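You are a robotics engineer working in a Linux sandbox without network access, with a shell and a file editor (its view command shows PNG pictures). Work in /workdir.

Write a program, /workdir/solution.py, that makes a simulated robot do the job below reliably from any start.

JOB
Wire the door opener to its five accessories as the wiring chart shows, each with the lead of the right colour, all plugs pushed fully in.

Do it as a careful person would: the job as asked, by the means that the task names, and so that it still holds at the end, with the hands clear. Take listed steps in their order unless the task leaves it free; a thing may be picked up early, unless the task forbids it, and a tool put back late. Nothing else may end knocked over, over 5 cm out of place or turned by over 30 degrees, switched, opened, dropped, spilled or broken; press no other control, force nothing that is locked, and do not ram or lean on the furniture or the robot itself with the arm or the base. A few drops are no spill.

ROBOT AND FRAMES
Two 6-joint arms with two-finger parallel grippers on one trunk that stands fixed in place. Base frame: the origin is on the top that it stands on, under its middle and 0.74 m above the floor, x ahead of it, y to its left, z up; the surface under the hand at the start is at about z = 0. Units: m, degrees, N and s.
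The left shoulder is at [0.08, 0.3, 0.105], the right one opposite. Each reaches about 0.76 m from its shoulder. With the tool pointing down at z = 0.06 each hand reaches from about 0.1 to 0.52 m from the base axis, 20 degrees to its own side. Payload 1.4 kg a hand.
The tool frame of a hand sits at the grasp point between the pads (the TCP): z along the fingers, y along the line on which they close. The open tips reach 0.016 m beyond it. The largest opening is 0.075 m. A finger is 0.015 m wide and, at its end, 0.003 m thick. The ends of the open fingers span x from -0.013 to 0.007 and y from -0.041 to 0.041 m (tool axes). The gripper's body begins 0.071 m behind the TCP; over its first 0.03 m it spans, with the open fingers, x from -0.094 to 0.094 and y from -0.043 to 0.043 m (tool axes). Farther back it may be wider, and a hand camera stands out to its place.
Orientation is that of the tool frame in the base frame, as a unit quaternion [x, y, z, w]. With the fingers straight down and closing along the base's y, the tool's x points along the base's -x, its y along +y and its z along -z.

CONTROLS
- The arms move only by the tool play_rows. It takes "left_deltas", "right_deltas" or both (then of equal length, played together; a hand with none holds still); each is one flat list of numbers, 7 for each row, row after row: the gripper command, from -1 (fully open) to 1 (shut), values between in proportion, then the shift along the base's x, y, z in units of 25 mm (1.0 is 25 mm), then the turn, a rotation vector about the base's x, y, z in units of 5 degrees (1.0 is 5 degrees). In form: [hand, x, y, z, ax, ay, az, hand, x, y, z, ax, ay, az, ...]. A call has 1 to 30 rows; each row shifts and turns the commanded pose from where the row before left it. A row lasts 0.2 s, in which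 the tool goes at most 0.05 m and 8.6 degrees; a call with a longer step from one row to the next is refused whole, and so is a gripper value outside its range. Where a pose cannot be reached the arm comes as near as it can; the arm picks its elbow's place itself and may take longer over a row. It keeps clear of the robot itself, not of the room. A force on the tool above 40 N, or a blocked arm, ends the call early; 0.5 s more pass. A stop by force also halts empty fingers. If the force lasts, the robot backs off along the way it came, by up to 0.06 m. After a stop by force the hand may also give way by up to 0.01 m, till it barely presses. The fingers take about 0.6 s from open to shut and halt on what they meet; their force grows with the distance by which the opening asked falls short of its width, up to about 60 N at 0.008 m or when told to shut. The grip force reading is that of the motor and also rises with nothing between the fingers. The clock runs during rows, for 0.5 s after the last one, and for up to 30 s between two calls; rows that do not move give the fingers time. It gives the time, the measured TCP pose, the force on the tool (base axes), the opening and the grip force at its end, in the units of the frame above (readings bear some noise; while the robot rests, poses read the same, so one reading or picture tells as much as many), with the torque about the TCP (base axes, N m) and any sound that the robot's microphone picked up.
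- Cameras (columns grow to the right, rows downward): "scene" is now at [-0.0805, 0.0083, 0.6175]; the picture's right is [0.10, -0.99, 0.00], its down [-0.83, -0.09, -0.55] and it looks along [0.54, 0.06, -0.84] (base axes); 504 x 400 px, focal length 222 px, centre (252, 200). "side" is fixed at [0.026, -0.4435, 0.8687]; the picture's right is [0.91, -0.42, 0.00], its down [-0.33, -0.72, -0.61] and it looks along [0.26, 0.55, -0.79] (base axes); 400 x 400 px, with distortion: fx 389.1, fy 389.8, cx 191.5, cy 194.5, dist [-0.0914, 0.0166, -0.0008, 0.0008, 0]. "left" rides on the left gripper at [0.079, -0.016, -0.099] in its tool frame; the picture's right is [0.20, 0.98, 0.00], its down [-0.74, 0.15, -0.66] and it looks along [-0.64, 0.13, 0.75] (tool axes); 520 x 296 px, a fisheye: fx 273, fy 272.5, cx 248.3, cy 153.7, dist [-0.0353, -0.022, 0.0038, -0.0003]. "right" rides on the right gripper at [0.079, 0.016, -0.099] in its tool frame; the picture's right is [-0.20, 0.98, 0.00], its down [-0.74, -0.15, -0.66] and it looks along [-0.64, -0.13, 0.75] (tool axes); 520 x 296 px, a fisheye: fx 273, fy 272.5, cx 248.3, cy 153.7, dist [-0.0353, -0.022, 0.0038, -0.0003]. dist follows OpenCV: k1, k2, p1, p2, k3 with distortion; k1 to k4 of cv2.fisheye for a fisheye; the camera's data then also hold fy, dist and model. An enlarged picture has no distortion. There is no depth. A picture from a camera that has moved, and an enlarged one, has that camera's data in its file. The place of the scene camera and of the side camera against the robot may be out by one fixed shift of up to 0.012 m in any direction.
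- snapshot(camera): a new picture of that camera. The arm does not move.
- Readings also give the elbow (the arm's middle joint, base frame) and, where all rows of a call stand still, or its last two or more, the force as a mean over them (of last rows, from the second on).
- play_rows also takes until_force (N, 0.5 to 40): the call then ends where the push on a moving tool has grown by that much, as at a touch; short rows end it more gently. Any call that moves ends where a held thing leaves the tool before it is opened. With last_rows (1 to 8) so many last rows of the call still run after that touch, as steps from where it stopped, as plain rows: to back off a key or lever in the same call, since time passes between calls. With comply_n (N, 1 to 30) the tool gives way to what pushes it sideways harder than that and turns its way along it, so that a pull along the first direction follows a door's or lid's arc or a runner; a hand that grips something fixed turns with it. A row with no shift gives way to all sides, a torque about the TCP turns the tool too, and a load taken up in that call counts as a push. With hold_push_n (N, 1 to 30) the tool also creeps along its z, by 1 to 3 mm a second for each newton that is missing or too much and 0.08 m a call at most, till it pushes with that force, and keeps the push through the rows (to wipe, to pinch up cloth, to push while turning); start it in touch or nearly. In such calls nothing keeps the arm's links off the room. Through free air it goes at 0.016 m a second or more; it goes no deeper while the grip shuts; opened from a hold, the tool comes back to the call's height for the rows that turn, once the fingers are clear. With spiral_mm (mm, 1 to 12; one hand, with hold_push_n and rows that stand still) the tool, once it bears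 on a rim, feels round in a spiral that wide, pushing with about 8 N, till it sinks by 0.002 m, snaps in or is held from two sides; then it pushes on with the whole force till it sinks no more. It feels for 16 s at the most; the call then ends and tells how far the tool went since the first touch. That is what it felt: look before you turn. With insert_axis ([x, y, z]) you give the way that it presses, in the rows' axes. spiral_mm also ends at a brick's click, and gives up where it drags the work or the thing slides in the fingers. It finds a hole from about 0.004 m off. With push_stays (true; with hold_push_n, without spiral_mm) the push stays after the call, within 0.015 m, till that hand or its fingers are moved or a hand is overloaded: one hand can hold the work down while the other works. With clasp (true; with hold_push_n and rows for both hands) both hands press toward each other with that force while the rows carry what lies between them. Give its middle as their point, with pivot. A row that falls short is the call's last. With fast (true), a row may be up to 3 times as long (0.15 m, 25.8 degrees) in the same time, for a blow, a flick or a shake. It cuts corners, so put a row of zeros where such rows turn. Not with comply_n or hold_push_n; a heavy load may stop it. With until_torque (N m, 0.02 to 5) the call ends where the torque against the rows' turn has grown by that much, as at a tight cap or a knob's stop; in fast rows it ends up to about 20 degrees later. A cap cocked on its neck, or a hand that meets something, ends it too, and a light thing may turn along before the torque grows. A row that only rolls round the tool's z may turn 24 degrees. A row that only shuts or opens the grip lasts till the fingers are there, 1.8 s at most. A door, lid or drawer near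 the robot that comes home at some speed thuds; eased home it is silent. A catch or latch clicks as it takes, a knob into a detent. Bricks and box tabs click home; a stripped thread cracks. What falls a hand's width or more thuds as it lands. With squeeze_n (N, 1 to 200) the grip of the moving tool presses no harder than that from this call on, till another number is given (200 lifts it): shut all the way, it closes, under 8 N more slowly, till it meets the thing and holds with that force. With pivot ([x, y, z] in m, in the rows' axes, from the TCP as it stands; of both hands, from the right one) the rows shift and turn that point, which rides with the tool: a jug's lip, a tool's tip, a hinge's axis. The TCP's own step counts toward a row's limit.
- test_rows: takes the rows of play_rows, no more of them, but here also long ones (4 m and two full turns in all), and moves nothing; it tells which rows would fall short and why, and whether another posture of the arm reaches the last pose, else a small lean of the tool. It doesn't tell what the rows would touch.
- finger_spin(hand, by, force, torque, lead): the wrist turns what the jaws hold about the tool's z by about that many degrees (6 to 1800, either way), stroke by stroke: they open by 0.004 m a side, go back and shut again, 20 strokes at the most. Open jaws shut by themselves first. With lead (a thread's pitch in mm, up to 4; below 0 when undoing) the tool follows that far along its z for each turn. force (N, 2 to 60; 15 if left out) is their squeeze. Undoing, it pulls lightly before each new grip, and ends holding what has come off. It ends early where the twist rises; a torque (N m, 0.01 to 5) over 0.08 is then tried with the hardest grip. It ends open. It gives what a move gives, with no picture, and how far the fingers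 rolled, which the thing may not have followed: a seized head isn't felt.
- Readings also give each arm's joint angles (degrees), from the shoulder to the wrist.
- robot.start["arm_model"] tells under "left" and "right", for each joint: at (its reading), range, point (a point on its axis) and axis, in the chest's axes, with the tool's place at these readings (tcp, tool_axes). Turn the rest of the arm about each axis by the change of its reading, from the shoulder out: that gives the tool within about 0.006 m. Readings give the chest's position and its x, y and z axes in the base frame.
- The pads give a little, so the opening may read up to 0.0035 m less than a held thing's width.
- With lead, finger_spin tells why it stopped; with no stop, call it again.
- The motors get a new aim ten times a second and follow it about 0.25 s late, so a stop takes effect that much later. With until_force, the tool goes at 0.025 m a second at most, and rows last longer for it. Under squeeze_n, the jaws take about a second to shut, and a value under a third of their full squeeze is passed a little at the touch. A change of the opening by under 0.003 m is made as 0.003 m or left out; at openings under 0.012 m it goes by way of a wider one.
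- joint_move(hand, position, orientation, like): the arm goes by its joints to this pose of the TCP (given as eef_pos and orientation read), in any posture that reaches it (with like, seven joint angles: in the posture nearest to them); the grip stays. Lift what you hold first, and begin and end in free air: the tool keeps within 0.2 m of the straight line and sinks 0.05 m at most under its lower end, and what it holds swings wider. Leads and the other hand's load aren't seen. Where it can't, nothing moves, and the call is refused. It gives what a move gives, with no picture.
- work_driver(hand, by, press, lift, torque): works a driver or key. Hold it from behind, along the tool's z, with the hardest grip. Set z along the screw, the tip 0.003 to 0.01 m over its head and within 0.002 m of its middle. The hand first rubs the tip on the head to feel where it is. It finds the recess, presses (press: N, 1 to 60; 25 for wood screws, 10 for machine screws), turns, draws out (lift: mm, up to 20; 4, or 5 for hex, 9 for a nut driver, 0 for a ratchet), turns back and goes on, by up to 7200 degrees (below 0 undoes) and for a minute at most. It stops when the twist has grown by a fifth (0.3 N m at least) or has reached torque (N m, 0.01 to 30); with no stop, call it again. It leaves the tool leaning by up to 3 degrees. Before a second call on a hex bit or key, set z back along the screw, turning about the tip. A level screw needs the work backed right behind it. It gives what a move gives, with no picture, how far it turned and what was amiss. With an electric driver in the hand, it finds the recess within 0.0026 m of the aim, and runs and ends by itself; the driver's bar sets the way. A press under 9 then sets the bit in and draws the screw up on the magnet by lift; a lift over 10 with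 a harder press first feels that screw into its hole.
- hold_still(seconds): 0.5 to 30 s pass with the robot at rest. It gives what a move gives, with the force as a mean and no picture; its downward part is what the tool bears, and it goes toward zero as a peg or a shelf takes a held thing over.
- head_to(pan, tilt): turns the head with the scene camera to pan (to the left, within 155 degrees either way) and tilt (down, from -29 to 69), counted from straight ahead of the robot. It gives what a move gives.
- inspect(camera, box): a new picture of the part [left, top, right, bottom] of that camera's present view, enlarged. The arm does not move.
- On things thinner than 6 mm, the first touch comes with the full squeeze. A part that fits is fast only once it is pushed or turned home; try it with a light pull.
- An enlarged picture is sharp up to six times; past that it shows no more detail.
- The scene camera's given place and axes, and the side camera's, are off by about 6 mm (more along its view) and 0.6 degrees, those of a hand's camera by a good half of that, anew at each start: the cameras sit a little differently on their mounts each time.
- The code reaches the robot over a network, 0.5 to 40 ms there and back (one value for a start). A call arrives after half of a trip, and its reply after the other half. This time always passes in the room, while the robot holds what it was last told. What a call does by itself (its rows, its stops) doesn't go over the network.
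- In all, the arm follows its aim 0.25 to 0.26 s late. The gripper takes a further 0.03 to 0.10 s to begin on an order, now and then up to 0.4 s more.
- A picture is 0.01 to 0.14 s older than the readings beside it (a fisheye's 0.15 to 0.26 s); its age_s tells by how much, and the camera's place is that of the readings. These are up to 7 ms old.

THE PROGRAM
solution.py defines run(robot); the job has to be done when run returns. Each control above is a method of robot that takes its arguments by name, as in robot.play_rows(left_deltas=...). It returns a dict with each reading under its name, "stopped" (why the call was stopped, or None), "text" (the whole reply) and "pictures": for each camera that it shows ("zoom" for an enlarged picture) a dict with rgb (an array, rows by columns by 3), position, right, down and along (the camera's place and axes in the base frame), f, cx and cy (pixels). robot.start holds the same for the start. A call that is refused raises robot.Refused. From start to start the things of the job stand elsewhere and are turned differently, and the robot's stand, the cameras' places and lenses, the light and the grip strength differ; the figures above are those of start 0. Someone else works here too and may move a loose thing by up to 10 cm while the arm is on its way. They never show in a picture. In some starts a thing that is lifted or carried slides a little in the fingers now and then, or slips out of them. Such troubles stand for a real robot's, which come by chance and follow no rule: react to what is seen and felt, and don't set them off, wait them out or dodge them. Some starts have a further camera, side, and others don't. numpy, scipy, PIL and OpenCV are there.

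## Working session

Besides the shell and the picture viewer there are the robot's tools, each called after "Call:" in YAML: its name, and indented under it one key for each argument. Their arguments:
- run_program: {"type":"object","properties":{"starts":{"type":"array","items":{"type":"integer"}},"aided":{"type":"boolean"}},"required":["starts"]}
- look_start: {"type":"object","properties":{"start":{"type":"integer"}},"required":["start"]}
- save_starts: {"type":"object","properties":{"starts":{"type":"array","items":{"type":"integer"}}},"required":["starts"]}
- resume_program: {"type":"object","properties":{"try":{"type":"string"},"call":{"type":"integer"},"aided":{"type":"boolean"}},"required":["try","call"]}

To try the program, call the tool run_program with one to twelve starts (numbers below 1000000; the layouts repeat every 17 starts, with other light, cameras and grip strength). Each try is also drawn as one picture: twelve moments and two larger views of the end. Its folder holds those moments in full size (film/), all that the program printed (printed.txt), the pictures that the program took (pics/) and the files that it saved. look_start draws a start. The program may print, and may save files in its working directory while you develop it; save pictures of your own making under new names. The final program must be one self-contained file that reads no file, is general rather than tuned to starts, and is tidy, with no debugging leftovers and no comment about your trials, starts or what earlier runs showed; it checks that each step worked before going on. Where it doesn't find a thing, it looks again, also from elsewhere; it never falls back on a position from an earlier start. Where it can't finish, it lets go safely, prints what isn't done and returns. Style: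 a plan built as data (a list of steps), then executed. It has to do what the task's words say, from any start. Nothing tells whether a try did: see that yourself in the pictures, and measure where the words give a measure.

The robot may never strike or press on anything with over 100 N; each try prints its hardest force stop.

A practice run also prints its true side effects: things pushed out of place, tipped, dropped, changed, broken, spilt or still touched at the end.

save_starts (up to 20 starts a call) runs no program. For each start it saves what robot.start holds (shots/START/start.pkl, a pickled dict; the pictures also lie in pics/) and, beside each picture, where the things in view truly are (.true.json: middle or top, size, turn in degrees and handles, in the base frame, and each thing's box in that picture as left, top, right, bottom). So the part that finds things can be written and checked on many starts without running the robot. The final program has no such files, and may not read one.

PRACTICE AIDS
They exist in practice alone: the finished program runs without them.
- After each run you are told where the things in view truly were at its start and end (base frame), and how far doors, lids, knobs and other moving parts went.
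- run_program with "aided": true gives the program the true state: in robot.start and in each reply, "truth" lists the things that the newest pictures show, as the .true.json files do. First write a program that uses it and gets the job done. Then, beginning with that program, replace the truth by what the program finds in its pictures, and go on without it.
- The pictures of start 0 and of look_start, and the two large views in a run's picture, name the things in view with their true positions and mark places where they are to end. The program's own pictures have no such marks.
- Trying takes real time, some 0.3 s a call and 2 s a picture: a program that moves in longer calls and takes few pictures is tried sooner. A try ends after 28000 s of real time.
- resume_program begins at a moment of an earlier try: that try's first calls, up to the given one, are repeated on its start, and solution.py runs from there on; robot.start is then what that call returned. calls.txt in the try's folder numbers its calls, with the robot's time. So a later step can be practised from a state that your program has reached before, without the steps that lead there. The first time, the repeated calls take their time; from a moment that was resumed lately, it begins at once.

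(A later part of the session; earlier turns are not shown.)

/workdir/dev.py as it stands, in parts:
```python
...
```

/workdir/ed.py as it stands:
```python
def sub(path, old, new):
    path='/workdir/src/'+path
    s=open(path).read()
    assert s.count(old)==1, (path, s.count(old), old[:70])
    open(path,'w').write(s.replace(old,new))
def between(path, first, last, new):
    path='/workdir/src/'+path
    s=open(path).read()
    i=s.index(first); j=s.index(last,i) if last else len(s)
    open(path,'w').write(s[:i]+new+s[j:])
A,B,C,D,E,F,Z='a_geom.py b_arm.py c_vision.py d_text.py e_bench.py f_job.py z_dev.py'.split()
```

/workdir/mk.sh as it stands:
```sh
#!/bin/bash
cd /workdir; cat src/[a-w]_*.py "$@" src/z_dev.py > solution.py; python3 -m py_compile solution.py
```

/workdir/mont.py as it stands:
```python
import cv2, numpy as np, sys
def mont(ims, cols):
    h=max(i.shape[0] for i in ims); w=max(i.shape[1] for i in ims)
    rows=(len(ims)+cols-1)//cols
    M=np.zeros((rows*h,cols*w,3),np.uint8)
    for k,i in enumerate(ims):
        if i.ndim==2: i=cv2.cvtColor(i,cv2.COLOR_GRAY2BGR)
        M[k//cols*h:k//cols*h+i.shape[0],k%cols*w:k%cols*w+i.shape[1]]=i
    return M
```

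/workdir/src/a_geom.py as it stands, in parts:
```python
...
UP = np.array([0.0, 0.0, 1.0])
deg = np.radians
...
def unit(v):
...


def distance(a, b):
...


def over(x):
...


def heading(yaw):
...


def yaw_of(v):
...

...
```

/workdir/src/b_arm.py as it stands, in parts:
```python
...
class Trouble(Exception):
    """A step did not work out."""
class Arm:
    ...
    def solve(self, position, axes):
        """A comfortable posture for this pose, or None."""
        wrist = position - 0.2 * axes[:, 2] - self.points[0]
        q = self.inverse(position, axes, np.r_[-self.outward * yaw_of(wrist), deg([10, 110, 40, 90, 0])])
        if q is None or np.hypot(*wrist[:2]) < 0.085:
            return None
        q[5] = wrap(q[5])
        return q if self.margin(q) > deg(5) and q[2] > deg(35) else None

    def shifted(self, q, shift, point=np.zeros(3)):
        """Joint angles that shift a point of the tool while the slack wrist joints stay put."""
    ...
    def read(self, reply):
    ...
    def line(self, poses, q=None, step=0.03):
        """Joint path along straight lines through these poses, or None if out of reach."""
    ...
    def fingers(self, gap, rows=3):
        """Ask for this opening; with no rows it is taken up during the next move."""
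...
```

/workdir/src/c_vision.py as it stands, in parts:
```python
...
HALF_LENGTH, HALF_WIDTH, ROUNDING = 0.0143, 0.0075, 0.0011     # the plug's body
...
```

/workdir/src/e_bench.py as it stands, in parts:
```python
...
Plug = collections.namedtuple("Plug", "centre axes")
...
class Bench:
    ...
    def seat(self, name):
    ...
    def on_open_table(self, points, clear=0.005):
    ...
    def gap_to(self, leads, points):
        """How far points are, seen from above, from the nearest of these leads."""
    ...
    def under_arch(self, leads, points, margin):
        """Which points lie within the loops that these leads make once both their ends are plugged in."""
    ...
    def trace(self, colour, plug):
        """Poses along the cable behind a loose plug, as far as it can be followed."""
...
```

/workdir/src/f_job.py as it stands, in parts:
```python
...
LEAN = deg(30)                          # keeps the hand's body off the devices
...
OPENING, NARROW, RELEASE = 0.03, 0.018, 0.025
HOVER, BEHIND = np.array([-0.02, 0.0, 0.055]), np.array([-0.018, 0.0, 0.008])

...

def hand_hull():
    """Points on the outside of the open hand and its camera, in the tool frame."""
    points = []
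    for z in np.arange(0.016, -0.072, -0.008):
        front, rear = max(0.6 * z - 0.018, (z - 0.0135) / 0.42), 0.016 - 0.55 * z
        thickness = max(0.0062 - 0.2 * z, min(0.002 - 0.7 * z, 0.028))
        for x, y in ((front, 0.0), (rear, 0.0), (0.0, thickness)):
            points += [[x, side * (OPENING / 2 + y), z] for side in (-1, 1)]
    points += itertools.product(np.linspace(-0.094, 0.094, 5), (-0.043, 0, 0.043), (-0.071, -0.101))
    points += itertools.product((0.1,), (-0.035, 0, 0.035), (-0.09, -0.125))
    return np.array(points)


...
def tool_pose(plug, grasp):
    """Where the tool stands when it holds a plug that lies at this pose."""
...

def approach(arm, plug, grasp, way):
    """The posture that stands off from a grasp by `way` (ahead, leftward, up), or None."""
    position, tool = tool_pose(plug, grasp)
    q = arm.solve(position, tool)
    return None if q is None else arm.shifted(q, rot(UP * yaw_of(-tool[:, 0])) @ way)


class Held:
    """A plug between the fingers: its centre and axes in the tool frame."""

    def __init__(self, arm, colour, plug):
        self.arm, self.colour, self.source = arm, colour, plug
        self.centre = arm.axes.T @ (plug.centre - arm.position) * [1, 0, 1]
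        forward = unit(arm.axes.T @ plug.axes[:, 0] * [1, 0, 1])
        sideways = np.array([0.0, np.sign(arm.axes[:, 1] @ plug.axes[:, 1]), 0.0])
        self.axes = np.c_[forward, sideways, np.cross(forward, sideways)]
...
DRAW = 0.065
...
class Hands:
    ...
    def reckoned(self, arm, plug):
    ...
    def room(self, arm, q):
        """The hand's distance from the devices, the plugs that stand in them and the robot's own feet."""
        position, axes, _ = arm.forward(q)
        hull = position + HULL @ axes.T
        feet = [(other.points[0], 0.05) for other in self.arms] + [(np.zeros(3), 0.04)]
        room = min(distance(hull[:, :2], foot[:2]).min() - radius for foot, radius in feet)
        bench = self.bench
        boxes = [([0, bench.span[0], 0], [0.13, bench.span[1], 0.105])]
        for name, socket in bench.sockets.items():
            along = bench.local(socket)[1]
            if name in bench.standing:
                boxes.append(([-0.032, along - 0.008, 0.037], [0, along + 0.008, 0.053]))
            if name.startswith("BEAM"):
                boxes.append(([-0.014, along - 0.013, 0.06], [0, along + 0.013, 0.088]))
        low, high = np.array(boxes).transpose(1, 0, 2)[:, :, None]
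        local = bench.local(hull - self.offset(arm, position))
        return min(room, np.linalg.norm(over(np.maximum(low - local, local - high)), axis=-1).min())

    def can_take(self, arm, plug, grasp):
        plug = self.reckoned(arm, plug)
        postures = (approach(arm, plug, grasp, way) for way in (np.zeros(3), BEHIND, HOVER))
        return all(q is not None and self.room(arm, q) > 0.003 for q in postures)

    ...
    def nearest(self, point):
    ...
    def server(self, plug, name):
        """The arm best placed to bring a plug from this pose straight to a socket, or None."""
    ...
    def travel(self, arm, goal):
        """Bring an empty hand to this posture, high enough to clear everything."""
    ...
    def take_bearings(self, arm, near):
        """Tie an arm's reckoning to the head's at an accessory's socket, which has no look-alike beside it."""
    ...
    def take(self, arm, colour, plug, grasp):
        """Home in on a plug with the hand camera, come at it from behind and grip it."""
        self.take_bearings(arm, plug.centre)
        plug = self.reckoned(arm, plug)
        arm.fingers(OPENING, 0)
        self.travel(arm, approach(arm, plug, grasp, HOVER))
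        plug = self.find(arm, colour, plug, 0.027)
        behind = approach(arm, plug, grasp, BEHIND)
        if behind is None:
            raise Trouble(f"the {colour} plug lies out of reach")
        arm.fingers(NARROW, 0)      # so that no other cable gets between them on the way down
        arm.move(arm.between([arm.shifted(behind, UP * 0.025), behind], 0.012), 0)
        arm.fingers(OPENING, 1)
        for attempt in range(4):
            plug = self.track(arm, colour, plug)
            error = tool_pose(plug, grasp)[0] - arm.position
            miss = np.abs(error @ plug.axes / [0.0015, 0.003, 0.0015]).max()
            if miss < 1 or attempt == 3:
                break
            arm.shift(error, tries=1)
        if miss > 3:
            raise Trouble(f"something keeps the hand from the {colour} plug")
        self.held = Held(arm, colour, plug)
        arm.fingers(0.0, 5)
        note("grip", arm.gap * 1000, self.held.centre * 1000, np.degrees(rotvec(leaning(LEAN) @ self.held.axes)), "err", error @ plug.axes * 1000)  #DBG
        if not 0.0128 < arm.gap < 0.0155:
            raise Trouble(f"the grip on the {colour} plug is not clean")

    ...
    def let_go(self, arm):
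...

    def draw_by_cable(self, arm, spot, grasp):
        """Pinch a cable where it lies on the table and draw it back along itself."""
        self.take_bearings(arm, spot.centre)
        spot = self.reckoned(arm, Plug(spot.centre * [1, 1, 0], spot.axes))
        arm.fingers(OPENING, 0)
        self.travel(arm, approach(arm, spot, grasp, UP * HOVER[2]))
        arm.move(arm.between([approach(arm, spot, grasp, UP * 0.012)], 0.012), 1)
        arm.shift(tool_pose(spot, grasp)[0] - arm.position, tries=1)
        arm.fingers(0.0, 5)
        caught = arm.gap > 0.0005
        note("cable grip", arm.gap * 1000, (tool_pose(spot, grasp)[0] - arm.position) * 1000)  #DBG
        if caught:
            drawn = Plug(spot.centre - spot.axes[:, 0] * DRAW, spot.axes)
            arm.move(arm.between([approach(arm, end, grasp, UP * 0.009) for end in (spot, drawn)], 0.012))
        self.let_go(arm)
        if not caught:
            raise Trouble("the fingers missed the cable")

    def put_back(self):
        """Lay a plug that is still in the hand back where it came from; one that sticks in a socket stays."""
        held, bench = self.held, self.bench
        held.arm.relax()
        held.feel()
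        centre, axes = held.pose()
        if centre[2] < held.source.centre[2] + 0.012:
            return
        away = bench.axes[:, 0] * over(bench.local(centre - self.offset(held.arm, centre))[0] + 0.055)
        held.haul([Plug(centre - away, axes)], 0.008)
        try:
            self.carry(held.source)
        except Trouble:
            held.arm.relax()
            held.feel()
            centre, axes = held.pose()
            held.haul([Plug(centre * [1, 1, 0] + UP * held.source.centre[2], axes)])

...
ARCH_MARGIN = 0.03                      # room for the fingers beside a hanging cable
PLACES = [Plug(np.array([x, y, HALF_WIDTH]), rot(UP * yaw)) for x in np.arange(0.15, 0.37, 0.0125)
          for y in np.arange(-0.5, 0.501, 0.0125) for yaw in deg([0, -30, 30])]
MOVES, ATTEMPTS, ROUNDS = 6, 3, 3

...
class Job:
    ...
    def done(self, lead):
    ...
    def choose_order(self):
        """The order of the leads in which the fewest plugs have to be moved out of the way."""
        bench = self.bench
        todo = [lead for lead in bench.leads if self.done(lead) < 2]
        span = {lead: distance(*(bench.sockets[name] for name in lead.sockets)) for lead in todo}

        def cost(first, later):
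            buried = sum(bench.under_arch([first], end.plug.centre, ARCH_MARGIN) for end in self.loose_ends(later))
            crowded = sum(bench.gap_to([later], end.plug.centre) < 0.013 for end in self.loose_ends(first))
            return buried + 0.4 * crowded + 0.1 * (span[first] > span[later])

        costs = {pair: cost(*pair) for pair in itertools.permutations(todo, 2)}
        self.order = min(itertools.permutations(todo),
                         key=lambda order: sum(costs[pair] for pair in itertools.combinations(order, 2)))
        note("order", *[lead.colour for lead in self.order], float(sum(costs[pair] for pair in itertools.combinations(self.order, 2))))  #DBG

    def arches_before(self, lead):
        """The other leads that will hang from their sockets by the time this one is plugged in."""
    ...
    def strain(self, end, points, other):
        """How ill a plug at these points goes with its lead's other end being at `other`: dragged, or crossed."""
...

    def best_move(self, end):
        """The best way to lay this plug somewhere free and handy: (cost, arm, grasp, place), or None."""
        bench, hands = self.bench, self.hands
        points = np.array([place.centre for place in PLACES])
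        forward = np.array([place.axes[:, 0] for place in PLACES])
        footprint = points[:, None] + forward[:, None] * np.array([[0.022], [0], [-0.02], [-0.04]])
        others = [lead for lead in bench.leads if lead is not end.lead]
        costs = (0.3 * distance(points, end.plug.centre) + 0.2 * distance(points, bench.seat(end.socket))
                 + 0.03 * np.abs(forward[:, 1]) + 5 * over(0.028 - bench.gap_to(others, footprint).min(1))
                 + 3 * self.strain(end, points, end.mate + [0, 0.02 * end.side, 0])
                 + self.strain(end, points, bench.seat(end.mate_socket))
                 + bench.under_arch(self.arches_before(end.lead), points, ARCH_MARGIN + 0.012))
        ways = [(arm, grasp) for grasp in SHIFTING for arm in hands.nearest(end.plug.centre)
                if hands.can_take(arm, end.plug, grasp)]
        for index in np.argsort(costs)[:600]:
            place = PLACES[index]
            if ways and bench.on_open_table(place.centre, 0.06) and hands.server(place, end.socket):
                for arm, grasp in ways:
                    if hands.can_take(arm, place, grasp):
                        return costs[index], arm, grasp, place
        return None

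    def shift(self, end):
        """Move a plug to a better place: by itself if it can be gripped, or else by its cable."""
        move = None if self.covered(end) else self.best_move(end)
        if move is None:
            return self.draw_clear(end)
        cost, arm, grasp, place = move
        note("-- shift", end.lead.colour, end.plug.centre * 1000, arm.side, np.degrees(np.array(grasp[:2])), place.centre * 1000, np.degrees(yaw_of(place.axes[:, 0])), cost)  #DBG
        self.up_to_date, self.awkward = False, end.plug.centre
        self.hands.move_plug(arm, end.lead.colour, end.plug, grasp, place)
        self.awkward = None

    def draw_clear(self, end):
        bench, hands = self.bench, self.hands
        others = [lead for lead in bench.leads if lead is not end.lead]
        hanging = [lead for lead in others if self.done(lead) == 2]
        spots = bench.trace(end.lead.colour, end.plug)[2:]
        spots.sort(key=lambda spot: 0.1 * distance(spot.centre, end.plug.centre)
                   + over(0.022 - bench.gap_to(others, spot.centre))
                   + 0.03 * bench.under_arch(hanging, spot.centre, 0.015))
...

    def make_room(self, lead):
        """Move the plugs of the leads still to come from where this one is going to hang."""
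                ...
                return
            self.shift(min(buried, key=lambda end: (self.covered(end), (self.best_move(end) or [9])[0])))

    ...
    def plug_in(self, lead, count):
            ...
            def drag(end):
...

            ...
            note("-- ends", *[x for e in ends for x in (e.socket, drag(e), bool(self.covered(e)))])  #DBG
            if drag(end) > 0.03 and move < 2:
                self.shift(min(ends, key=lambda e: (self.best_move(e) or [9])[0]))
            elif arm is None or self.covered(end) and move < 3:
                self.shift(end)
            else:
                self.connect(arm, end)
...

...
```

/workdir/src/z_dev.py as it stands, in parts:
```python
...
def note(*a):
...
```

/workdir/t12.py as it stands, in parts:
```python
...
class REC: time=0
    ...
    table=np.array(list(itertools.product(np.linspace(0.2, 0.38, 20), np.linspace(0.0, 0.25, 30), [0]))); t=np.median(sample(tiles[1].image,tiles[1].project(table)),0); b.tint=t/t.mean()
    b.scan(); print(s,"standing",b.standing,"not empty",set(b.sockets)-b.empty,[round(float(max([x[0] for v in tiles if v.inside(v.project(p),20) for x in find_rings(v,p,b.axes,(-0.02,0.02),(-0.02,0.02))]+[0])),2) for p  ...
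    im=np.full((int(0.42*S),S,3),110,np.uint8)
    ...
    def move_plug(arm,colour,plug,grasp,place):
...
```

```bash
cd /workdir && head -4 runs/018_start0/notes.txt; echo; cut -c1-230 runs/018_start0/notes.txt | tail -n +5
```

```text
jump [0.3 0.2 0.3 0.3 0.1 0.1]
30 0.30 0 left hand would fall short: row 8, 9, 10, 11, 12, 13, 14, 15, 16, 17, 18, 19, 20, 21, 22, 23, 24, 25, 26, 27 (row 8: the arm would meet the robot's body; short by 0.008 m and 0.0 degrees; no clear posture reaches the last pose from here)
30 0.26 0 left hand would fall short: row 10, 11, 12, 13, 14, 15, 16, 17, 18, 19, 20, 21, 22, 23, 24, 25, 26, 27 (row 10: the arm would meet the robot's body; short by 0.006 m and 0.0 degrees; no clear posture reaches the last pose from here)
30 0.34 0 left hand would fall short: row 8, 9, 10, 11, 12, 13, 14, 15, 16, 17, 18, 19, 20, 21, 22, 23, 24, 25, 26, 27 (row 8: the arm would meet the robot's body; short by 0.004 m and 0.0 degrees; no clear posture reaches the last pose from here)

30 0.22 0 left hand would fall short: row 12, 13, 14, 15, 16, 17, 18, 19, 20, 21, 22, 23, 24, 25, 26, 27 (row 12: the arm would meet the robot's body; short by 0.008 m and 0.0 degrees; no clear posture reaches the last pose from h
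30 0.30 30 left hand would fall short: row 14, 15, 16, 17, 18, 19, 20, 21, 22, 23, 24, 25, 26, 27 (row 14: the arm would meet the robot's body; short by 0.011 m and 0.0 degrees; no clear posture reaches the last pose from here)
30 0.00 0 left hand would fall short: row 17, 18, 19, 20, 21, 22, 23, 24, 25, 26, 27 (row 17: the arm would meet the robot's body; short by 0.008 m and 0.0 degrees; no clear posture reaches the last pose from here; it does with th
30 0.00 -30 left hand would fall short: row 26, 27 (row 26: the arm would meet the robot's body; short by 0.01 m and 0.0 degrees; no clear posture reaches the last pose from here)
15 0.30 0 left hand would fall short: row 9, 10, 11, 12, 13, 14, 15, 16, 17, 18, 19, 20, 21, 22, 23, 24, 25, 26, 27 (row 9: the arm would meet the robot's body; short by 0.004 m and 0.0 degrees; no clear posture reaches the last p
15 0.26 0 left hand would fall short: row 13, 14, 15, 16, 17, 18, 19, 20, 21, 22, 23, 24, 25, 26, 27 (row 13: the arm would meet the robot's body; short by 0.012 m and 0.0 degrees; no clear posture reaches the last pose from here)
15 0.34 0 left hand would fall short: row 10, 11, 12, 13, 14, 15, 16, 17, 18, 19, 20, 21, 22, 23, 24, 25, 26, 27 (row 10: the arm would meet the robot's body; short by 0.008 m and 0.0 degrees; no clear posture reaches the last pos
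15 0.22 0 left hand would fall short: row 21, 22, 23, 24, 25, 26, 27 (row 21: the arm would meet the robot's body; short by 0.007 m and 0.0 degrees; no clear posture reaches the last pose from here)
15 0.30 30 left hand would fall short: row 17, 18, 19, 20, 21, 22, 23, 24, 25, 26, 27 (row 17: the arm would meet the robot's body; short by 0.01 m and 0.0 degrees; no clear posture reaches the last pose from here)
15 0.00 0 left hand would fall short: row 20, 21, 22, 23, 24, 25, 26, 27 (row 20: the arm would meet the robot's body; short by 0.008 m and 0.0 degrees; no clear posture reaches the last pose from here; it does with the tool turne
15 0.00 -30 left hand would fall short: row 23, 24, 25, 26, 27 (row 23: the arm would meet the robot's body; short by 0.012 m and 0.0 degrees; no clear posture reaches the last pose from here; it does with the tool turned by [-4.0
3 0.30 0 left hand would fall short: row 12, 13, 14, 15, 16, 17, 18, 19, 20, 21, 22, 23, 24, 25, 26, 27 (row 12: the arm would meet the robot's body; short by 0.005 m and 0.0 degrees; no clear posture reaches the last pose from he
3 0.26 0 left hand would fall short: row 16, 17, 18, 19, 20, 21, 22, 23, 24, 25, 26, 27 (row 16: the arm would meet the robot's body; short by 0.004 m and 0.0 degrees; no clear posture reaches the last pose from here)
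3 0.34 0 left hand would fall short: row 13, 14, 15, 16, 17, 18, 19, 20, 21, 22, 23, 24, 25, 26, 27 (row 13: the arm would meet the robot's body; short by 0.012 m and 0.0 degrees; no clear posture reaches the last pose from here)
3 0.22 0 left hand would fall short: row 23, 24, 25, 26, 27 (row 23: the arm would meet the robot's body; short by 0.009 m and 0.0 degrees; no clear posture reaches the last pose from here)
3 0.30 30 left hand would fall short: row 18, 19, 20, 21, 22, 23, 24, 25, 26, 27 (row 18: the arm would meet the robot's body; short by 0.009 m and 0.0 degrees; no clear posture reaches the last pose from here)
3 0.00 0 left hand would fall short: row 24, 25, 26, 27 (row 24: the arm would meet the robot's body; short by 0.009 m and 0.0 degrees; no clear posture reaches the last pose from here; it does with the tool turned by [11.0, 11.0,
3 0.00 -30 left hand would fall short: row 25, 26, 27 (row 25: the arm would meet the robot's body; short by 0.005 m and 0.0 degrees; no clear posture reaches the last pose from here; it does with the tool turned by [-13.0, 7.0, -
-12 0.30 0 left hand would fall short: row 16, 17, 18, 19, 20, 21, 22, 23, 24, 25, 26, 27 (row 16: the arm would meet the robot's body; short by 0.011 m and 0.0 degrees; no clear posture reaches the last pose from here)
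-12 0.26 0 left hand would fall short: row 21, 22, 23, 24, 25, 26, 27 (row 21: the arm would meet the robot's body; short by 0.005 m and 0.0 degrees; no clear posture reaches the last pose from here)
-12 0.34 0 left hand would fall short: row 16, 17, 18, 19, 20, 21, 22, 23, 24, 25, 26, 27 (row 16: the arm would meet the robot's body; short by 0.009 m and 0.0 degrees; no clear posture reaches the last pose from here)
-12 0.22 0 left hand would fall short: row 25, 26, 27 (row 25: the arm would meet the robot's body; short by 0.01 m and 0.0 degrees; no clear posture reaches the last pose from here)
-12 0.30 30 left hand would fall short: row 21, 22, 23, 24, 25, 26, 27 (row 21: the arm would meet the robot's body; short by 0.012 m and 0.0 degrees; no clear posture reaches the last pose from here)
-12 0.00 0 every row is in reach
-12 0.00 -30 left hand would fall short: row 1 (row 1: joint 4 at its end (1 is at the shoulder); short by 0.004 m and 1.0 degrees; no clear posture reaches the last pose from here; it does with the tool turned by [-13.0, 7.0, 3.0
-25 0.30 0 left hand would fall short: row 19, 20, 21, 22, 23, 24, 25, 26, 27 (row 19: the arm would meet the robot's body; short by 0.012 m and 0.0 degrees; no clear posture reaches the last pose from here)
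-25 0.26 0 left hand would fall short: row 24, 25, 26, 27 (row 24: the arm would meet the robot's body; short by 0.007 m and 0.0 degrees; no clear posture reaches the last pose from here)
-25 0.34 0 left hand would fall short: row 19, 20, 21, 22, 23, 24, 25, 26, 27 (row 19: the arm would meet the robot's body; short by 0.01 m and 0.0 degrees; no clear posture reaches the last pose from here)
-25 0.22 0 left hand would fall short: row 26, 27 (row 26: the arm would meet the robot's body; short by 0.013 m and 0.0 degrees; no clear posture reaches the last pose from here)
-25 0.30 30 left hand would fall short: row 22, 23, 24, 25, 26, 27 (row 22: the arm would meet the robot's body; short by 0.01 m and 0.0 degrees; no clear posture reaches the last pose from here)
-25 0.00 0 left hand would fall short: row 1, 2, 3, 4 (row 1: joint 4 at its end (1 is at the shoulder); short by 0.032 m and 5.0 degrees; another posture of the arm reaches the last pose)
-25 0.00 -30 left hand would fall short: row 1, 2, 3, 4, 5, 6, 7, 8, 9, 10, 11 (row 1: joint 4 at its end (1 is at the shoulder); short by 0.062 m and 11.0 degrees; another posture of the arm reaches the last pose)
```

```bash
cd /workdir && cat > e4.py <<'EOF'
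from ed import *
sub(B, "np.hypot(*wrist[:2]) < 0.085", "np.hypot(*wrist[:2]) < 0.09")
between(F, "HOVER, BEHIND =", "def hand_hull", '''HOVER, POISED = 0.055, 0.008            # heights above a grasp from which the hand camera looks

# along: the fingertips' place on the plug; run_up: from how far behind they come
Grasp = collections.namedtuple("Grasp", "lean turn along run_up")
PLUGGING = Grasp(LEAN, 0.0, -0.0125, 0.016)
SHIFTING = [Grasp(deg(lean), turn, -0.005 * np.cos(turn), 0.016 * (lean == 30))
            for turn in (0.0, np.pi) for lean in (30, 15, 3, -12, -25)]


''')
between(F, "def approach", "class Held", '''def approach(arm, plug, grasp, height):
    """The posture at this height on the way down to a grasp, or None."""
    position, tool = tool_pose(plug, grasp)
    q = arm.solve(position, tool)
    return None if q is None else arm.shifted(q, UP * height + heading(yaw_of(tool[:, 0])) * grasp.run_up * (height > 0))


''')
sub(F, "[(other.points[0], 0.05) for other in self.arms] + [(np.zeros(3), 0.04)]", "[(other.points[0], 0.045) for other in self.arms] + [(np.zeros(3), 0.03)]")
sub(F, "postures = (approach(arm, plug, grasp, way) for way in (np.zeros(3), BEHIND, HOVER))", "postures = (approach(arm, plug, grasp, height) for height in (0, POISED, HOVER))")
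sub(F, "behind = approach(arm, plug, grasp, BEHIND)", "behind = approach(arm, plug, grasp, POISED)")
sub(F, "arm.fingers(NARROW, 0)      # so that no other cable gets between them on the way down\n", "arm.fingers(NARROW if grasp.run_up else OPENING, 0)     # keeps other cables out on the way down\n")
between(F, "    def draw_by_cable", "    def put_back", '''    def draw_by_cable(self, arm, spot, grasp, way):
        """Pinch a cable where it lies on the table and draw it along this way."""
        self.take_bearings(arm, spot.centre)
        spot = self.reckoned(arm, Plug(spot.centre * [1, 1, 0], spot.axes))
        arm.fingers(OPENING, 0)
        self.travel(arm, approach(arm, spot, grasp, HOVER))
        arm.move(arm.between([arm.shifted(arm.q, UP * (0.012 - HOVER))], 0.012), 1)
        arm.shift(tool_pose(spot, grasp)[0] - arm.position, tries=1)
        arm.fingers(0.0, 5)
        caught = arm.gap > 0.0005
        note("cable grip", arm.gap * 1000, (tool_pose(spot, grasp)[0] - arm.position) * 1000)  #DBG
        if caught:
            arm.move(arm.line([(arm.position + UP * 0.008 + end, arm.axes) for end in (0, way)], step=0.012))
        self.let_go(arm)
        if not caught:
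            raise Trouble("the fingers missed the cable")

''')
sub(F, '''        span = {lead: distance(*(bench.sockets[name] for name in lead.sockets)) for lead in todo}
''', '')
sub(F, '''            return buried + 0.4 * crowded + 0.1 * (span[first] > span[later])
''', '''            fenced = sum(bench.under_arch([first], bench.seat(name), 0) for name in later.sockets)
            return buried + 0.4 * crowded + 0.6 * fenced
''')
between(F, "    def best_move", "    def make_room", '''    def best_move(self, end):
        """The best way to lay this plug somewhere free and handy: (gain, arm, grasp, place), or None."""
        bench, hands = self.bench, self.hands
        places = PLACES + [end.plug]
        points = np.array([place.centre for place in places])
        forward = np.array([place.axes[:, 0] for place in places])
        footprint = points[:, None] + forward[:, None] * np.array([[0.022], [0], [-0.02], [-0.04]])
        others = [lead for lead in bench.leads if lead is not end.lead]
        handiness = (0.4 * distance(points, bench.seat(end.socket)) + self.strain(end, points, bench.seat(end.mate_socket))
                     + 3 * self.strain(end, points, end.mate + [0, 0.02 * end.side, 0]))
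        costs = (handiness + 0.3 * distance(points, end.plug.centre) + 0.03 * np.abs(forward[:, 1])
                 + 5 * over(0.028 - bench.gap_to(others, footprint).min(1))
                 + bench.under_arch(self.arches_before(end.lead), points, ARCH_MARGIN + 0.012))
        ways = [(arm, grasp) for grasp in SHIFTING for arm in hands.nearest(end.plug.centre)
                if hands.can_take(arm, end.plug, grasp)]
        for index in np.argsort(costs[:-1])[:800 * bool(ways)]:
            place = places[index]
            if bench.on_open_table(place.centre, 0.065) and hands.server(place, end.socket):
                for arm, grasp in ways:
                    if hands.can_take(arm, place, grasp):
                        return handiness[-1] - handiness[index], arm, grasp, place
        return None

    def shift(self, ends):
        """Move one of these plugs to a better place: by itself if it can be gripped, or else by its cable."""
        moves = [(self.best_move(end), end) for end in ends if not self.covered(end)]
        move, end = max(((move, end) for move, end in moves if move), key=lambda m: m[0][0], default=(None, ends[0]))
        if move is None:
            return self.draw_clear(end)
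        gain, arm, grasp, place = move
        note("-- shift", end.lead.colour, end.plug.centre * 1000, arm.side, np.degrees(np.array(grasp[:2])), place.centre * 1000, np.degrees(yaw_of(place.axes[:, 0])), gain)  #DBG
        self.up_to_date, self.awkward = False, end.plug.centre
        self.hands.move_plug(arm, end.lead.colour, end.plug, grasp, place)
        self.awkward = None

    def draw_clear(self, end):
        """Draw a plug by its cable from under what covers it, or towards the open middle of the table."""
        bench, hands = self.bench, self.hands
        others = [lead for lead in bench.leads if lead is not end.lead]
        hanging = [lead for lead in others if self.done(lead) == 2]
        spots = bench.trace(end.lead.colour, end.plug)[2:]
        spots.sort(key=lambda spot: 0.1 * distance(spot.centre, end.plug.centre)
                   + over(0.022 - bench.gap_to(others, spot.centre))
                   + 0.03 * bench.under_arch(hanging, spot.centre, 0.015))
        covered = self.covered(end)
        middle = np.array([0.26, 0.12 * np.sign(end.plug.centre[1]), HALF_WIDTH])
        self.up_to_date, self.awkward = False, None
        for spot, grasp in itertools.product(spots, [grasp for grasp in SHIFTING if not grasp.run_up]):
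            way = DRAW * (-spot.axes[:, 0] if covered else unit(middle - end.plug.centre))
            for arm in hands.nearest(spot.centre):
                if all(hands.can_take(arm, Plug(spot.centre + step, spot.axes), grasp) for step in (0, way)):
                    note("-- draw", end.lead.colour, end.plug.centre * 1000, arm.side, np.degrees(np.array(grasp[:2])), spot.centre * 1000, way * 1000)  #DBG
                    return hands.draw_by_cable(arm, spot, grasp, way)
        raise Trouble(f"neither hand gets to the {end.lead.colour} plug or its cable")

''')
sub(F, "            self.shift(min(buried, key=lambda end: (self.covered(end), (self.best_move(end) or [9])[0])))", "            self.shift(buried)")
sub(F, "                self.shift(min(ends, key=lambda e: (self.best_move(e) or [9])[0]))", "                self.shift(ends)")
sub(F, "                self.shift(end)\n", "                self.shift([end])\n")
sub(F, "if drag(end) > 0.03 and move < 2:", "if drag(end) > 0.03 and move < 3:")
sub(F, "self.covered(end) and move < 3:", "self.covered(end) and move < 4:")
sub(F, "MOVES, ATTEMPTS, ROUNDS = 6, 3, 3", "MOVES, ATTEMPTS, ROUNDS = 7, 3, 3")
EOF
python3 e4.py; python3 - <<'EOF'
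s=open('/workdir/t12.py').read()
s=s.replace('print(s,"standing"','0 and print(s,"standing"')
open('/workdir/t12.py','w').write(s)
EOF
rm -f v/a.png; python3 t12.py 0 1 2 3 4 5 6 7 8 9 10 12 14
```

```text
0 (p l 29) Rr Rl Or Ol Pl Pr (y l 29) Wr Wl Yr Yl [] 1s
1 (y l 29) Wr Wl (p r 29) Rr Rl (o r 29) Or Ol Pl Pr Yr Yl [] 1s
2 (y l 29) (w l 29) Wl Wr Yr Yl (o r 29) Pl Pr Rl Rr Or Ol [] 1s
3 (p r 29) Rr Rl Or Ol Pl Pr (w l 29) Wl Wr Yr Yl [] 1s
4 Rr Rl (o r -12) Or Ol (p r 29) (p l 29) (p r 29) Pl Pr (y l 29) (y l 29) (w l 29) Wl Wr Yr Yl [] 2s
5 Or (o r -12) Ol (r r 29) (p r 29) Pl Pr (y l 29) (w l 29) (w l 14) Wl Wr Yr Yl Rl Rr [] 1s
6 Rl Rr (p r 29) (p l 29) (p r 29) Pl Pr Yr Yl (w l 29) Wl Wr Or (o r 29) Ol [] 1s
7 (y l 29) Wr Wl (p r 29) Rr Rl Or Ol (p r 29) Pl Pr Yr Yl [] 1s
8 (y r 29) Rl (r r 29) Rr (p r 29) (p l 29) (p r 29) Pl Pr (y l 29) (w l 29) (w l 14) Wl Wr Yr Yl Or Ol [] 1s
9 (y l 29) (w l 29) Wl Wr (p r 29) Rl Rr Pl Pr Yr Yl Or Ol [] 1s
10 Rr Rl (p l 29) (p l 29) Pl Pr (y l 29) (w l 29) (w l 29) Wr Wl Yr Yl Or (o r -12) Ol [] 1s
12 (y l 29) (w l -12) Wl Wr (p r 29) Rr Rl Pl Pr Yr Yl (o r 14) Or Ol [] 1s
14 (y l 29) (w l 29) Wl Wr [draw red] Or Ol (p r 29) Pl Pr Yr Yl (r r 3) Rr Rl [] 1s
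```

View /workdir/v/a.png

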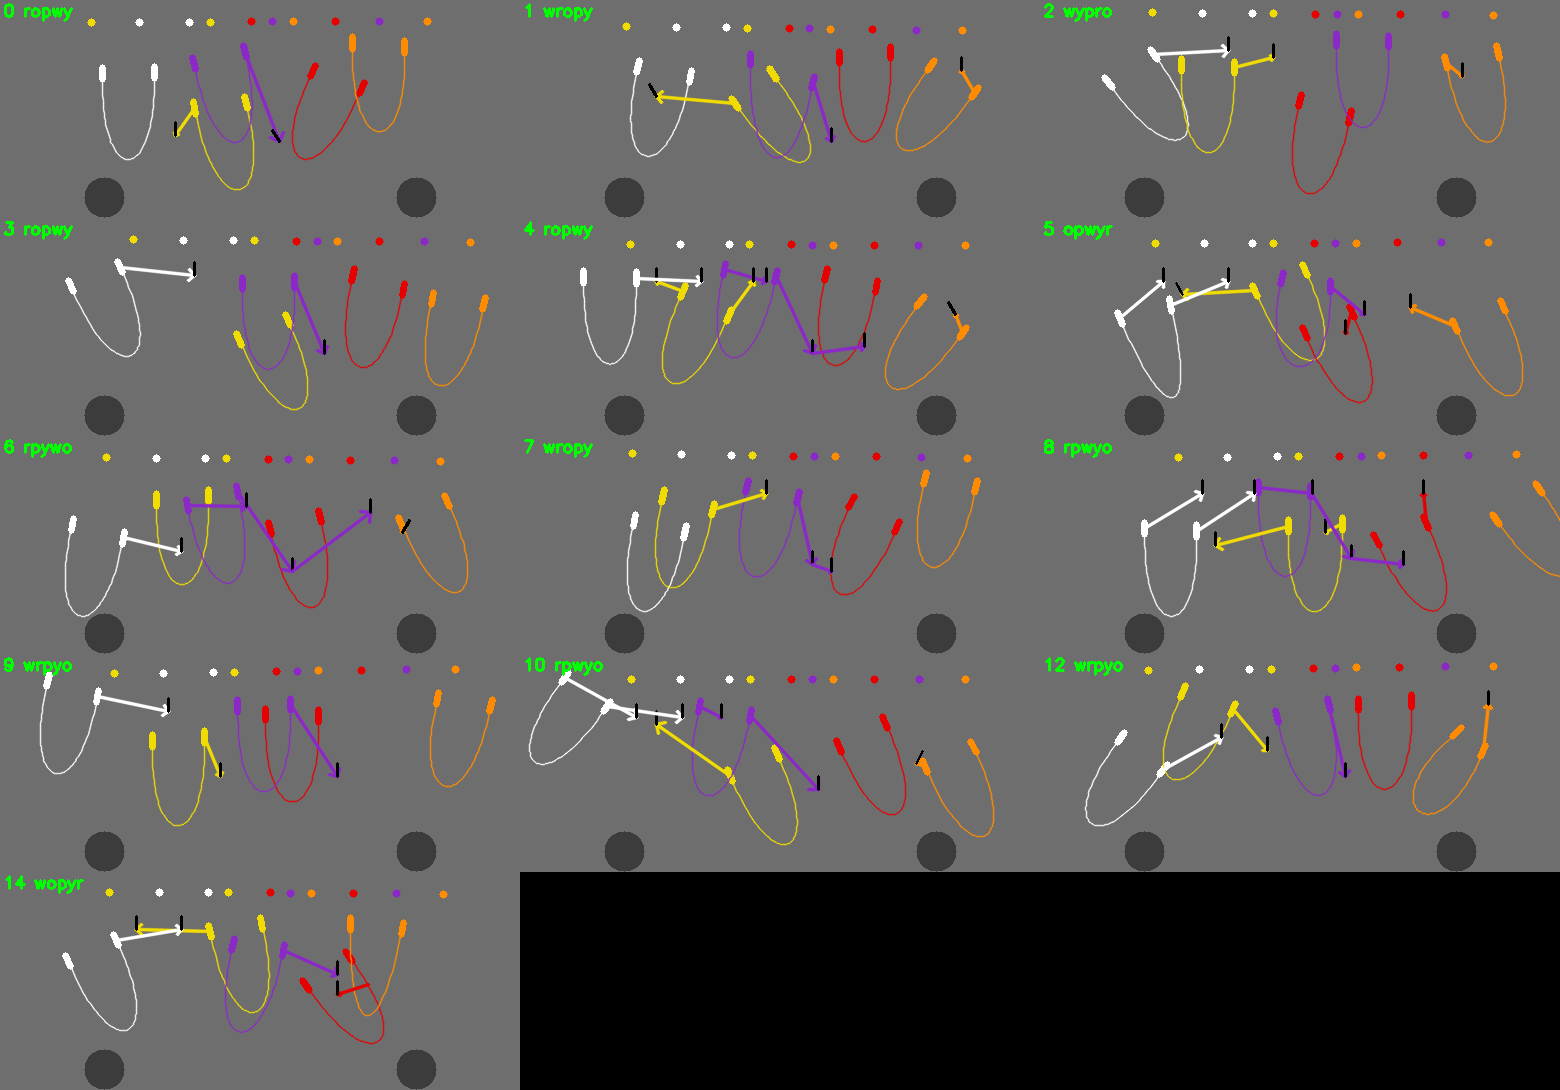

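```bash
cd /workdir && ./mk.sh
```

```text
(no output)
```

Call:
run_program:
  starts: [0,1,2,3]
  aided: true

```text
start 0: the program ran to its end; ended at 1050 s after 821 calls; force stops 2, the hardest at 53 N; side effects: none; picture: runs/019_start0/film.png
truly, at the start (base frame, m): yellow lead middle [0.161, 0.079, 0.003]; yellow plug middle [0.261, 0.04, 0.008], turned -83.0 degrees; yellow plug middle [0.25, 0.139, 0.008], turned -83.0 degrees; white lead middle [0.222, 0.265, 0.003]; white plug middle [0.319, 0.217, 0.008], turned -89.0 degrees; white plug middle [0.316, 0.317, 0.008], turned -89.0 degrees; red lead middle [0.215, -0.102, 0.003]; red plug middle [0.321, -0.087, 0.008], turned -110.0 degrees; red plug middle [0.287, -0.181, 0.008], turned -110.0 degrees; purple lead middle [0.254, 0.071, 0.003]; purple plug middle [0.336, 0.142, 0.008], turned -77.0 degrees; purple plug middle [0.358, 0.044, 0.008], turned -77.0 degrees; orange lead middle [0.275, -0.207, 0.003]; orange plug middle [0.373, -0.163, 0.008], turned -94.0 degrees; orange plug middle [0.366, -0.263, 0.008], turned -94.0 degrees; wiring chart middle [0.66, 0.119, 0.168], turned -85.0 degrees
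truly, at the end (base frame, m): yellow lead middle [0.323, 0.223, 0.029]; yellow plug middle [0.4, 0.11, 0.045], turned -91.0 degrees; yellow plug middle [0.4, 0.339, 0.045], turned -87.0 degrees; white lead middle [0.19, 0.285, 0.004]; white plug middle [0.241, 0.199, 0.008], turned -109.0 degrees; white plug middle [0.316, 0.317, 0.008], turned -94.0 degrees; red lead middle [0.313, -0.049, 0.024]; red plug middle [0.401, 0.03, 0.045], turned -90.0 degrees; red plug middle [0.401, -0.13, 0.045], turned -91.0 degrees; purple lead middle [0.318, -0.11, 0.028]; purple plug middle [0.399, -0.011, 0.044], turned -89.0 degrees; purple plug middle [0.401, -0.214, 0.045], turned -92.0 degrees; orange lead middle [0.334, -0.177, 0.033]; orange plug middle [0.401, -0.05, 0.045], turned -90.0 degrees; orange plug middle [0.401, -0.305, 0.045], turned -91.0 degrees
trouble: 217 the orange plug does not show between the fingers
trouble: 412 the pin did not find the hole of port 5
trouble: 433 the purple plug is not where it was seen
trouble: 446 the purple plug is not where it was seen
trouble: 460 the purple plug is not where it was seen
trouble: 593 something keeps the hand from the white plug
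trouble: 617 the left arm could not make its move
trouble: 620 the left arm could not make its move
trouble: 624 the left arm could not make its move
trouble: 653 something keeps the hand from the white plug
trouble: 664 the left arm could not make its move
trouble: 842 the plug did not snap home in BEAM SENDER
trouble: 932 the left arm could not make its move
trouble: 934 the left arm could not make its move
trouble: 967 neither hand gets to the white plug or its cable
trouble: 982 the fingers missed the cable
trouble: 1000 the fingers missed the cable
trouble: 1018 the fingers missed the cable
trouble: 1023 neither hand gets to the white plug or its cable
trouble: 1023 neither hand gets to the white plug or its cable
trouble: 1023 neither hand gets to the white plug or its cable
trouble: 1023 neither hand gets to the white plug or its cable
trouble: 1045 the fingers missed the cable
trouble: 1049 neither hand gets to the white plug or its cable
Not done: could not plug in one end of the white lead: neither hand gets to the white plug or its cable
Not done: could not plug in the other end of the white lead: neither hand gets to the white plug or its cable
Not done: the white lead is not plugged into BEAM RECEIVER
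Not done: the white lead is not plugged into port 1

start 1: the program ran to its end; ended at 1083 s after 891 calls; force stops 0; side effects: none; picture: runs/019_start1/film.png
truly, at the start (base frame, m): yellow lead middle [0.222, -0.009, 0.003]; yellow plug middle [0.328, 0.011, 0.008], turned -54.0 degrees; yellow plug middle [0.271, 0.083, 0.008], turned -57.0 degrees; white lead middle [0.237, 0.235, 0.003]; white plug middle [0.322, 0.168, 0.008], turned -100.0 degrees; white plug middle [0.34, 0.267, 0.008], turned -100.0 degrees; red lead middle [0.271, -0.175, 0.003]; red plug middle [0.361, -0.116, 0.008], turned -85.0 degrees; red plug middle [0.371, -0.216, 0.008], turned -84.0 degrees; purple lead middle [0.24, 0.005, 0.006]; purple plug middle [0.355, 0.054, 0.008], turned -87.0 degrees; purple plug middle [0.311, -0.066, 0.008], turned -100.0 degrees; orange lead middle [0.24, -0.286, 0.003]; orange plug middle [0.347, -0.294, 0.008], turned -122.0 degrees; orange plug middle [0.295, -0.379, 0.008], turned -122.0 degrees; wiring chart middle [0.676, 0.023, 0.168], turned -89.0 degrees
truly, at the end (base frame, m): yellow lead middle [0.326, 0.172, 0.03]; yellow plug middle [0.4, 0.06, 0.045], turned -90.0 degrees; yellow plug middle [0.4, 0.29, 0.044], turned -90.0 degrees; white lead middle [0.308, 0.143, 0.021]; white plug middle [0.4, 0.1, 0.044], turned -89.0 degrees; white plug middle [0.4, 0.195, 0.044], turned -89.0 degrees; red lead middle [0.313, -0.1, 0.022]; red plug middle [0.4, -0.02, 0.045], turned -90.0 degrees; red plug middle [0.4, -0.18, 0.045], turned -91.0 degrees; purple lead middle [0.32, -0.161, 0.027]; purple plug middle [0.4, -0.06, 0.045], turned -90.0 degrees; purple plug middle [0.401, -0.265, 0.045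], turned -90.0 degrees; orange lead middle [0.333, -0.228, 0.034]; orange plug middle [0.4, -0.101, 0.045], turned -88.0 degrees; orange plug middle [0.401, -0.355, 0.045], turned -91.0 degrees
trouble: 337 the pin did not find the hole of port 4
trouble: 411 something keeps the hand from the orange plug
trouble: 514 the pin did not find the hole of port 5
trouble: 1015 the orange plug does not show between the fingers

start 2: the program ran to its end; ended at 370 s after 331 calls; force stops 1, the hardest at 40 N; side effects: none; picture: runs/019_start2/film.png
truly, at the start (base frame, m): yellow lead middle [0.22, 0.188, 0.005]; yellow plug middle [0.313, 0.134, 0.008], turned -92.0 degrees; yellow plug middle [0.317, 0.234, 0.008], turned -92.0 degrees; white lead middle [0.23, 0.277, 0.003]; white plug middle [0.338, 0.287, 0.008], turned -57.0 degrees; white plug middle [0.283, 0.371, 0.008], turned -57.0 degrees; red lead middle [0.146, -0.01, 0.003]; red plug middle [0.252, 0.009, 0.008], turned -108.0 degrees; red plug middle [0.222, -0.087, 0.008], turned -108.0 degrees; purple lead middle [0.275, -0.108, 0.003]; purple plug middle [0.365, -0.058, 0.008], turned -91.0 degrees; purple plug middle [0.364, -0.158, 0.008], turned -91.0 degrees; orange lead middle [0.242, -0.335, 0.003]; orange plug middle [0.325, -0.267, 0.008], turned -78.0 degrees; orange plug middle [0.346, -0.365, 0.008], turned -78.0 degrees; wiring chart middle [0.663, 0.018, 0.168], turned -93.0 degrees
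truly, at the end (base frame, m): yellow lead middle [0.325, 0.174, 0.031]; yellow plug middle [0.401, 0.06, 0.045], turned -90.0 degrees; yellow plug middle [0.4, 0.29, 0.044], turned -90.0 degrees; white lead middle [0.308, 0.149, 0.022]; white plug middle [0.4, 0.101, 0.045], turned -92.0 degrees; white plug middle [0.4, 0.195, 0.044], turned -90.0 degrees; red lead middle [0.146, -0.01, 0.003]; red plug middle [0.252, 0.009, 0.008], turned -108.0 degrees; red plug middle [0.222, -0.087, 0.008], turned -108.0 degrees; purple lead middle [0.275, -0.108, 0.003]; purple plug middle [0.365, -0.058, 0.008], turned -91.0 degrees; purple plug middle [0.364, -0.158, 0.008], turned -91.0 degrees; orange lead middle [0.228, -0.349, 0.003]; orange plug middle [0.292, -0.289, 0.008], turned -86.0 degrees; orange plug middle [0.346, -0.365, 0.008], turned -78.0 degrees
trouble: 291 the right arm could not make its move
trouble: 293 the right arm could not make its move
trouble: 296 the right arm could not make its move
trouble: 299 the right arm could not make its move
trouble: 302 the right arm could not make its move
trouble: 305 the right arm could not make its move
trouble: 308 the right arm could not make its move
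trouble: 311 the right arm could not make its move
trouble: 313 the right arm could not make its move
trouble: 316 the right arm could not make its move
trouble: 319 the right arm could not make its move
trouble: 322 the right arm could not make its move
trouble: 325 the right arm could not make its move
trouble: 327 the right arm could not make its move
trouble: 330 the right arm could not make its move
trouble: 333 the right arm could not make its move
trouble: 336 the right arm could not make its move
trouble: 339 the right arm could not make its move
trouble: 341 the right arm could not make its move
trouble: 344 the right arm could not make its move
trouble: 347 the right arm could not make its move
trouble: 350 the right arm could not make its move
trouble: 353 the right arm could not make its move
trouble: 356 the right arm could not make its move
trouble: 358 the right arm could not make its move
trouble: 361 the right arm could not make its move
trouble: 364 the right arm could not make its move
Not done: the red lead is not plugged into port 4
Not done: the red lead is not plugged into WALL BUTTON
Not done: the purple lead is not plugged into port 5
Not done: the purple lead is not plugged into KEYPAD
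Not done: the orange lead is not plugged into port 6
Not done: the orange lead is not plugged into BACKUP BATTERY

start 3: the program ran to its end; ended at 884 s after 707 calls; force stops 0; side effects: none; picture: runs/019_start3/film.png
truly, at the start (base frame, m): yellow lead middle [0.156, -0.044, 0.004]; yellow plug middle [0.263, -0.055, 0.008], turned -68.0 degrees; yellow plug middle [0.226, 0.038, 0.008], turned -68.0 degrees; white lead middle [0.256, 0.277, 0.003]; white plug middle [0.363, 0.265, 0.008], turned -69.0 degrees; white plug middle [0.326, 0.358, 0.008], turned -69.0 degrees; red lead middle [0.245, -0.202, 0.003]; red plug middle [0.35, -0.179, 0.008], turned -106.0 degrees; red plug middle [0.323, -0.276, 0.008], turned -106.0 degrees; purple lead middle [0.247, -0.038, 0.003]; purple plug middle [0.333, 0.033, 0.008], turned -88.0 degrees; purple plug middle [0.337, -0.067, 0.008], turned -88.0 degrees; orange lead middle [0.207, -0.372, 0.003]; orange plug middle [0.306, -0.332, 0.008], turned -96.0 degrees; orange plug middle [0.296, -0.431, 0.008], turned -96.0 degrees; wiring chart middle [0.649, 0.009, 0.168], turned -88.0 degrees
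truly, at the end (base frame, m): yellow lead middle [0.325, 0.125, 0.028]; yellow plug middle [0.4, 0.01, 0.044], turned -91.0 degrees; yellow plug middle [0.4, 0.24, 0.044], turned -90.0 degrees; white lead middle [0.221, 0.19, 0.003]; white plug middle [0.341, 0.123, 0.008], turned -102.0 degrees; white plug middle [0.26, 0.315, 0.008], turned -41.0 degrees; red lead middle [0.313, -0.15, 0.023]; red plug middle [0.401, -0.07, 0.045], turned -90.0 degrees; red plug middle [0.401, -0.23, 0.045], turned -90.0 degrees; purple lead middle [0.27, -0.06, 0.019]; purple plug middle [0.401, -0.11, 0.045], turned -90.0 degrees; purple plug middle [0.21, -0.138, 0.008], turned 174.0 degrees; orange lead middle [0.334, -0.277, 0.034]; orange plug middle [0.401, -0.15, 0.045], turned -90.0 degrees; orange plug middle [0.4, -0.405, 0.045], turned -91.0 degrees
trouble: 114 another cable lies across the red plug
trouble: 268 the orange plug does not show between the fingers
trouble: 309 the orange plug does not show between the fingers
trouble: 441 something keeps the hand from the purple plug
trouble: 467 the fingers missed the cable
trouble: 493 the left arm cannot carry the purple plug there
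trouble: 553 the white plug is not where it was seen
trouble: 577 the left arm could not make its move
trouble: 589 the left arm could not make its move
trouble: 599 the left arm could not make its move
trouble: 608 the left arm could not make its move
trouble: 617 the left arm could not make its move
trouble: 642 another cable lies across the yellow plug
trouble: 848 the left arm could not make its move
trouble: 850 the left arm could not make its move
trouble: 853 the left arm could not make its move
trouble: 855 the left arm could not make its move
trouble: 857 the left arm could not make its move
trouble: 859 the left arm could not make its move
trouble: 862 the left arm could not make its move
trouble: 864 the left arm could not make its move
trouble: 866 the left arm could not make its move
trouble: 869 the left arm could not make its move
trouble: 871 the left arm could not make its move
trouble: 873 the left arm could not make its move
trouble: 875 the left arm could not make its move
trouble: 878 the left arm could not make its move
trouble: 880 the left arm could not make its move
Not done: the white lead is not plugged into BEAM RECEIVER
Not done: the white lead is not plugged into port 1
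Not done: the purple lead is not plugged into KEYPAD
```

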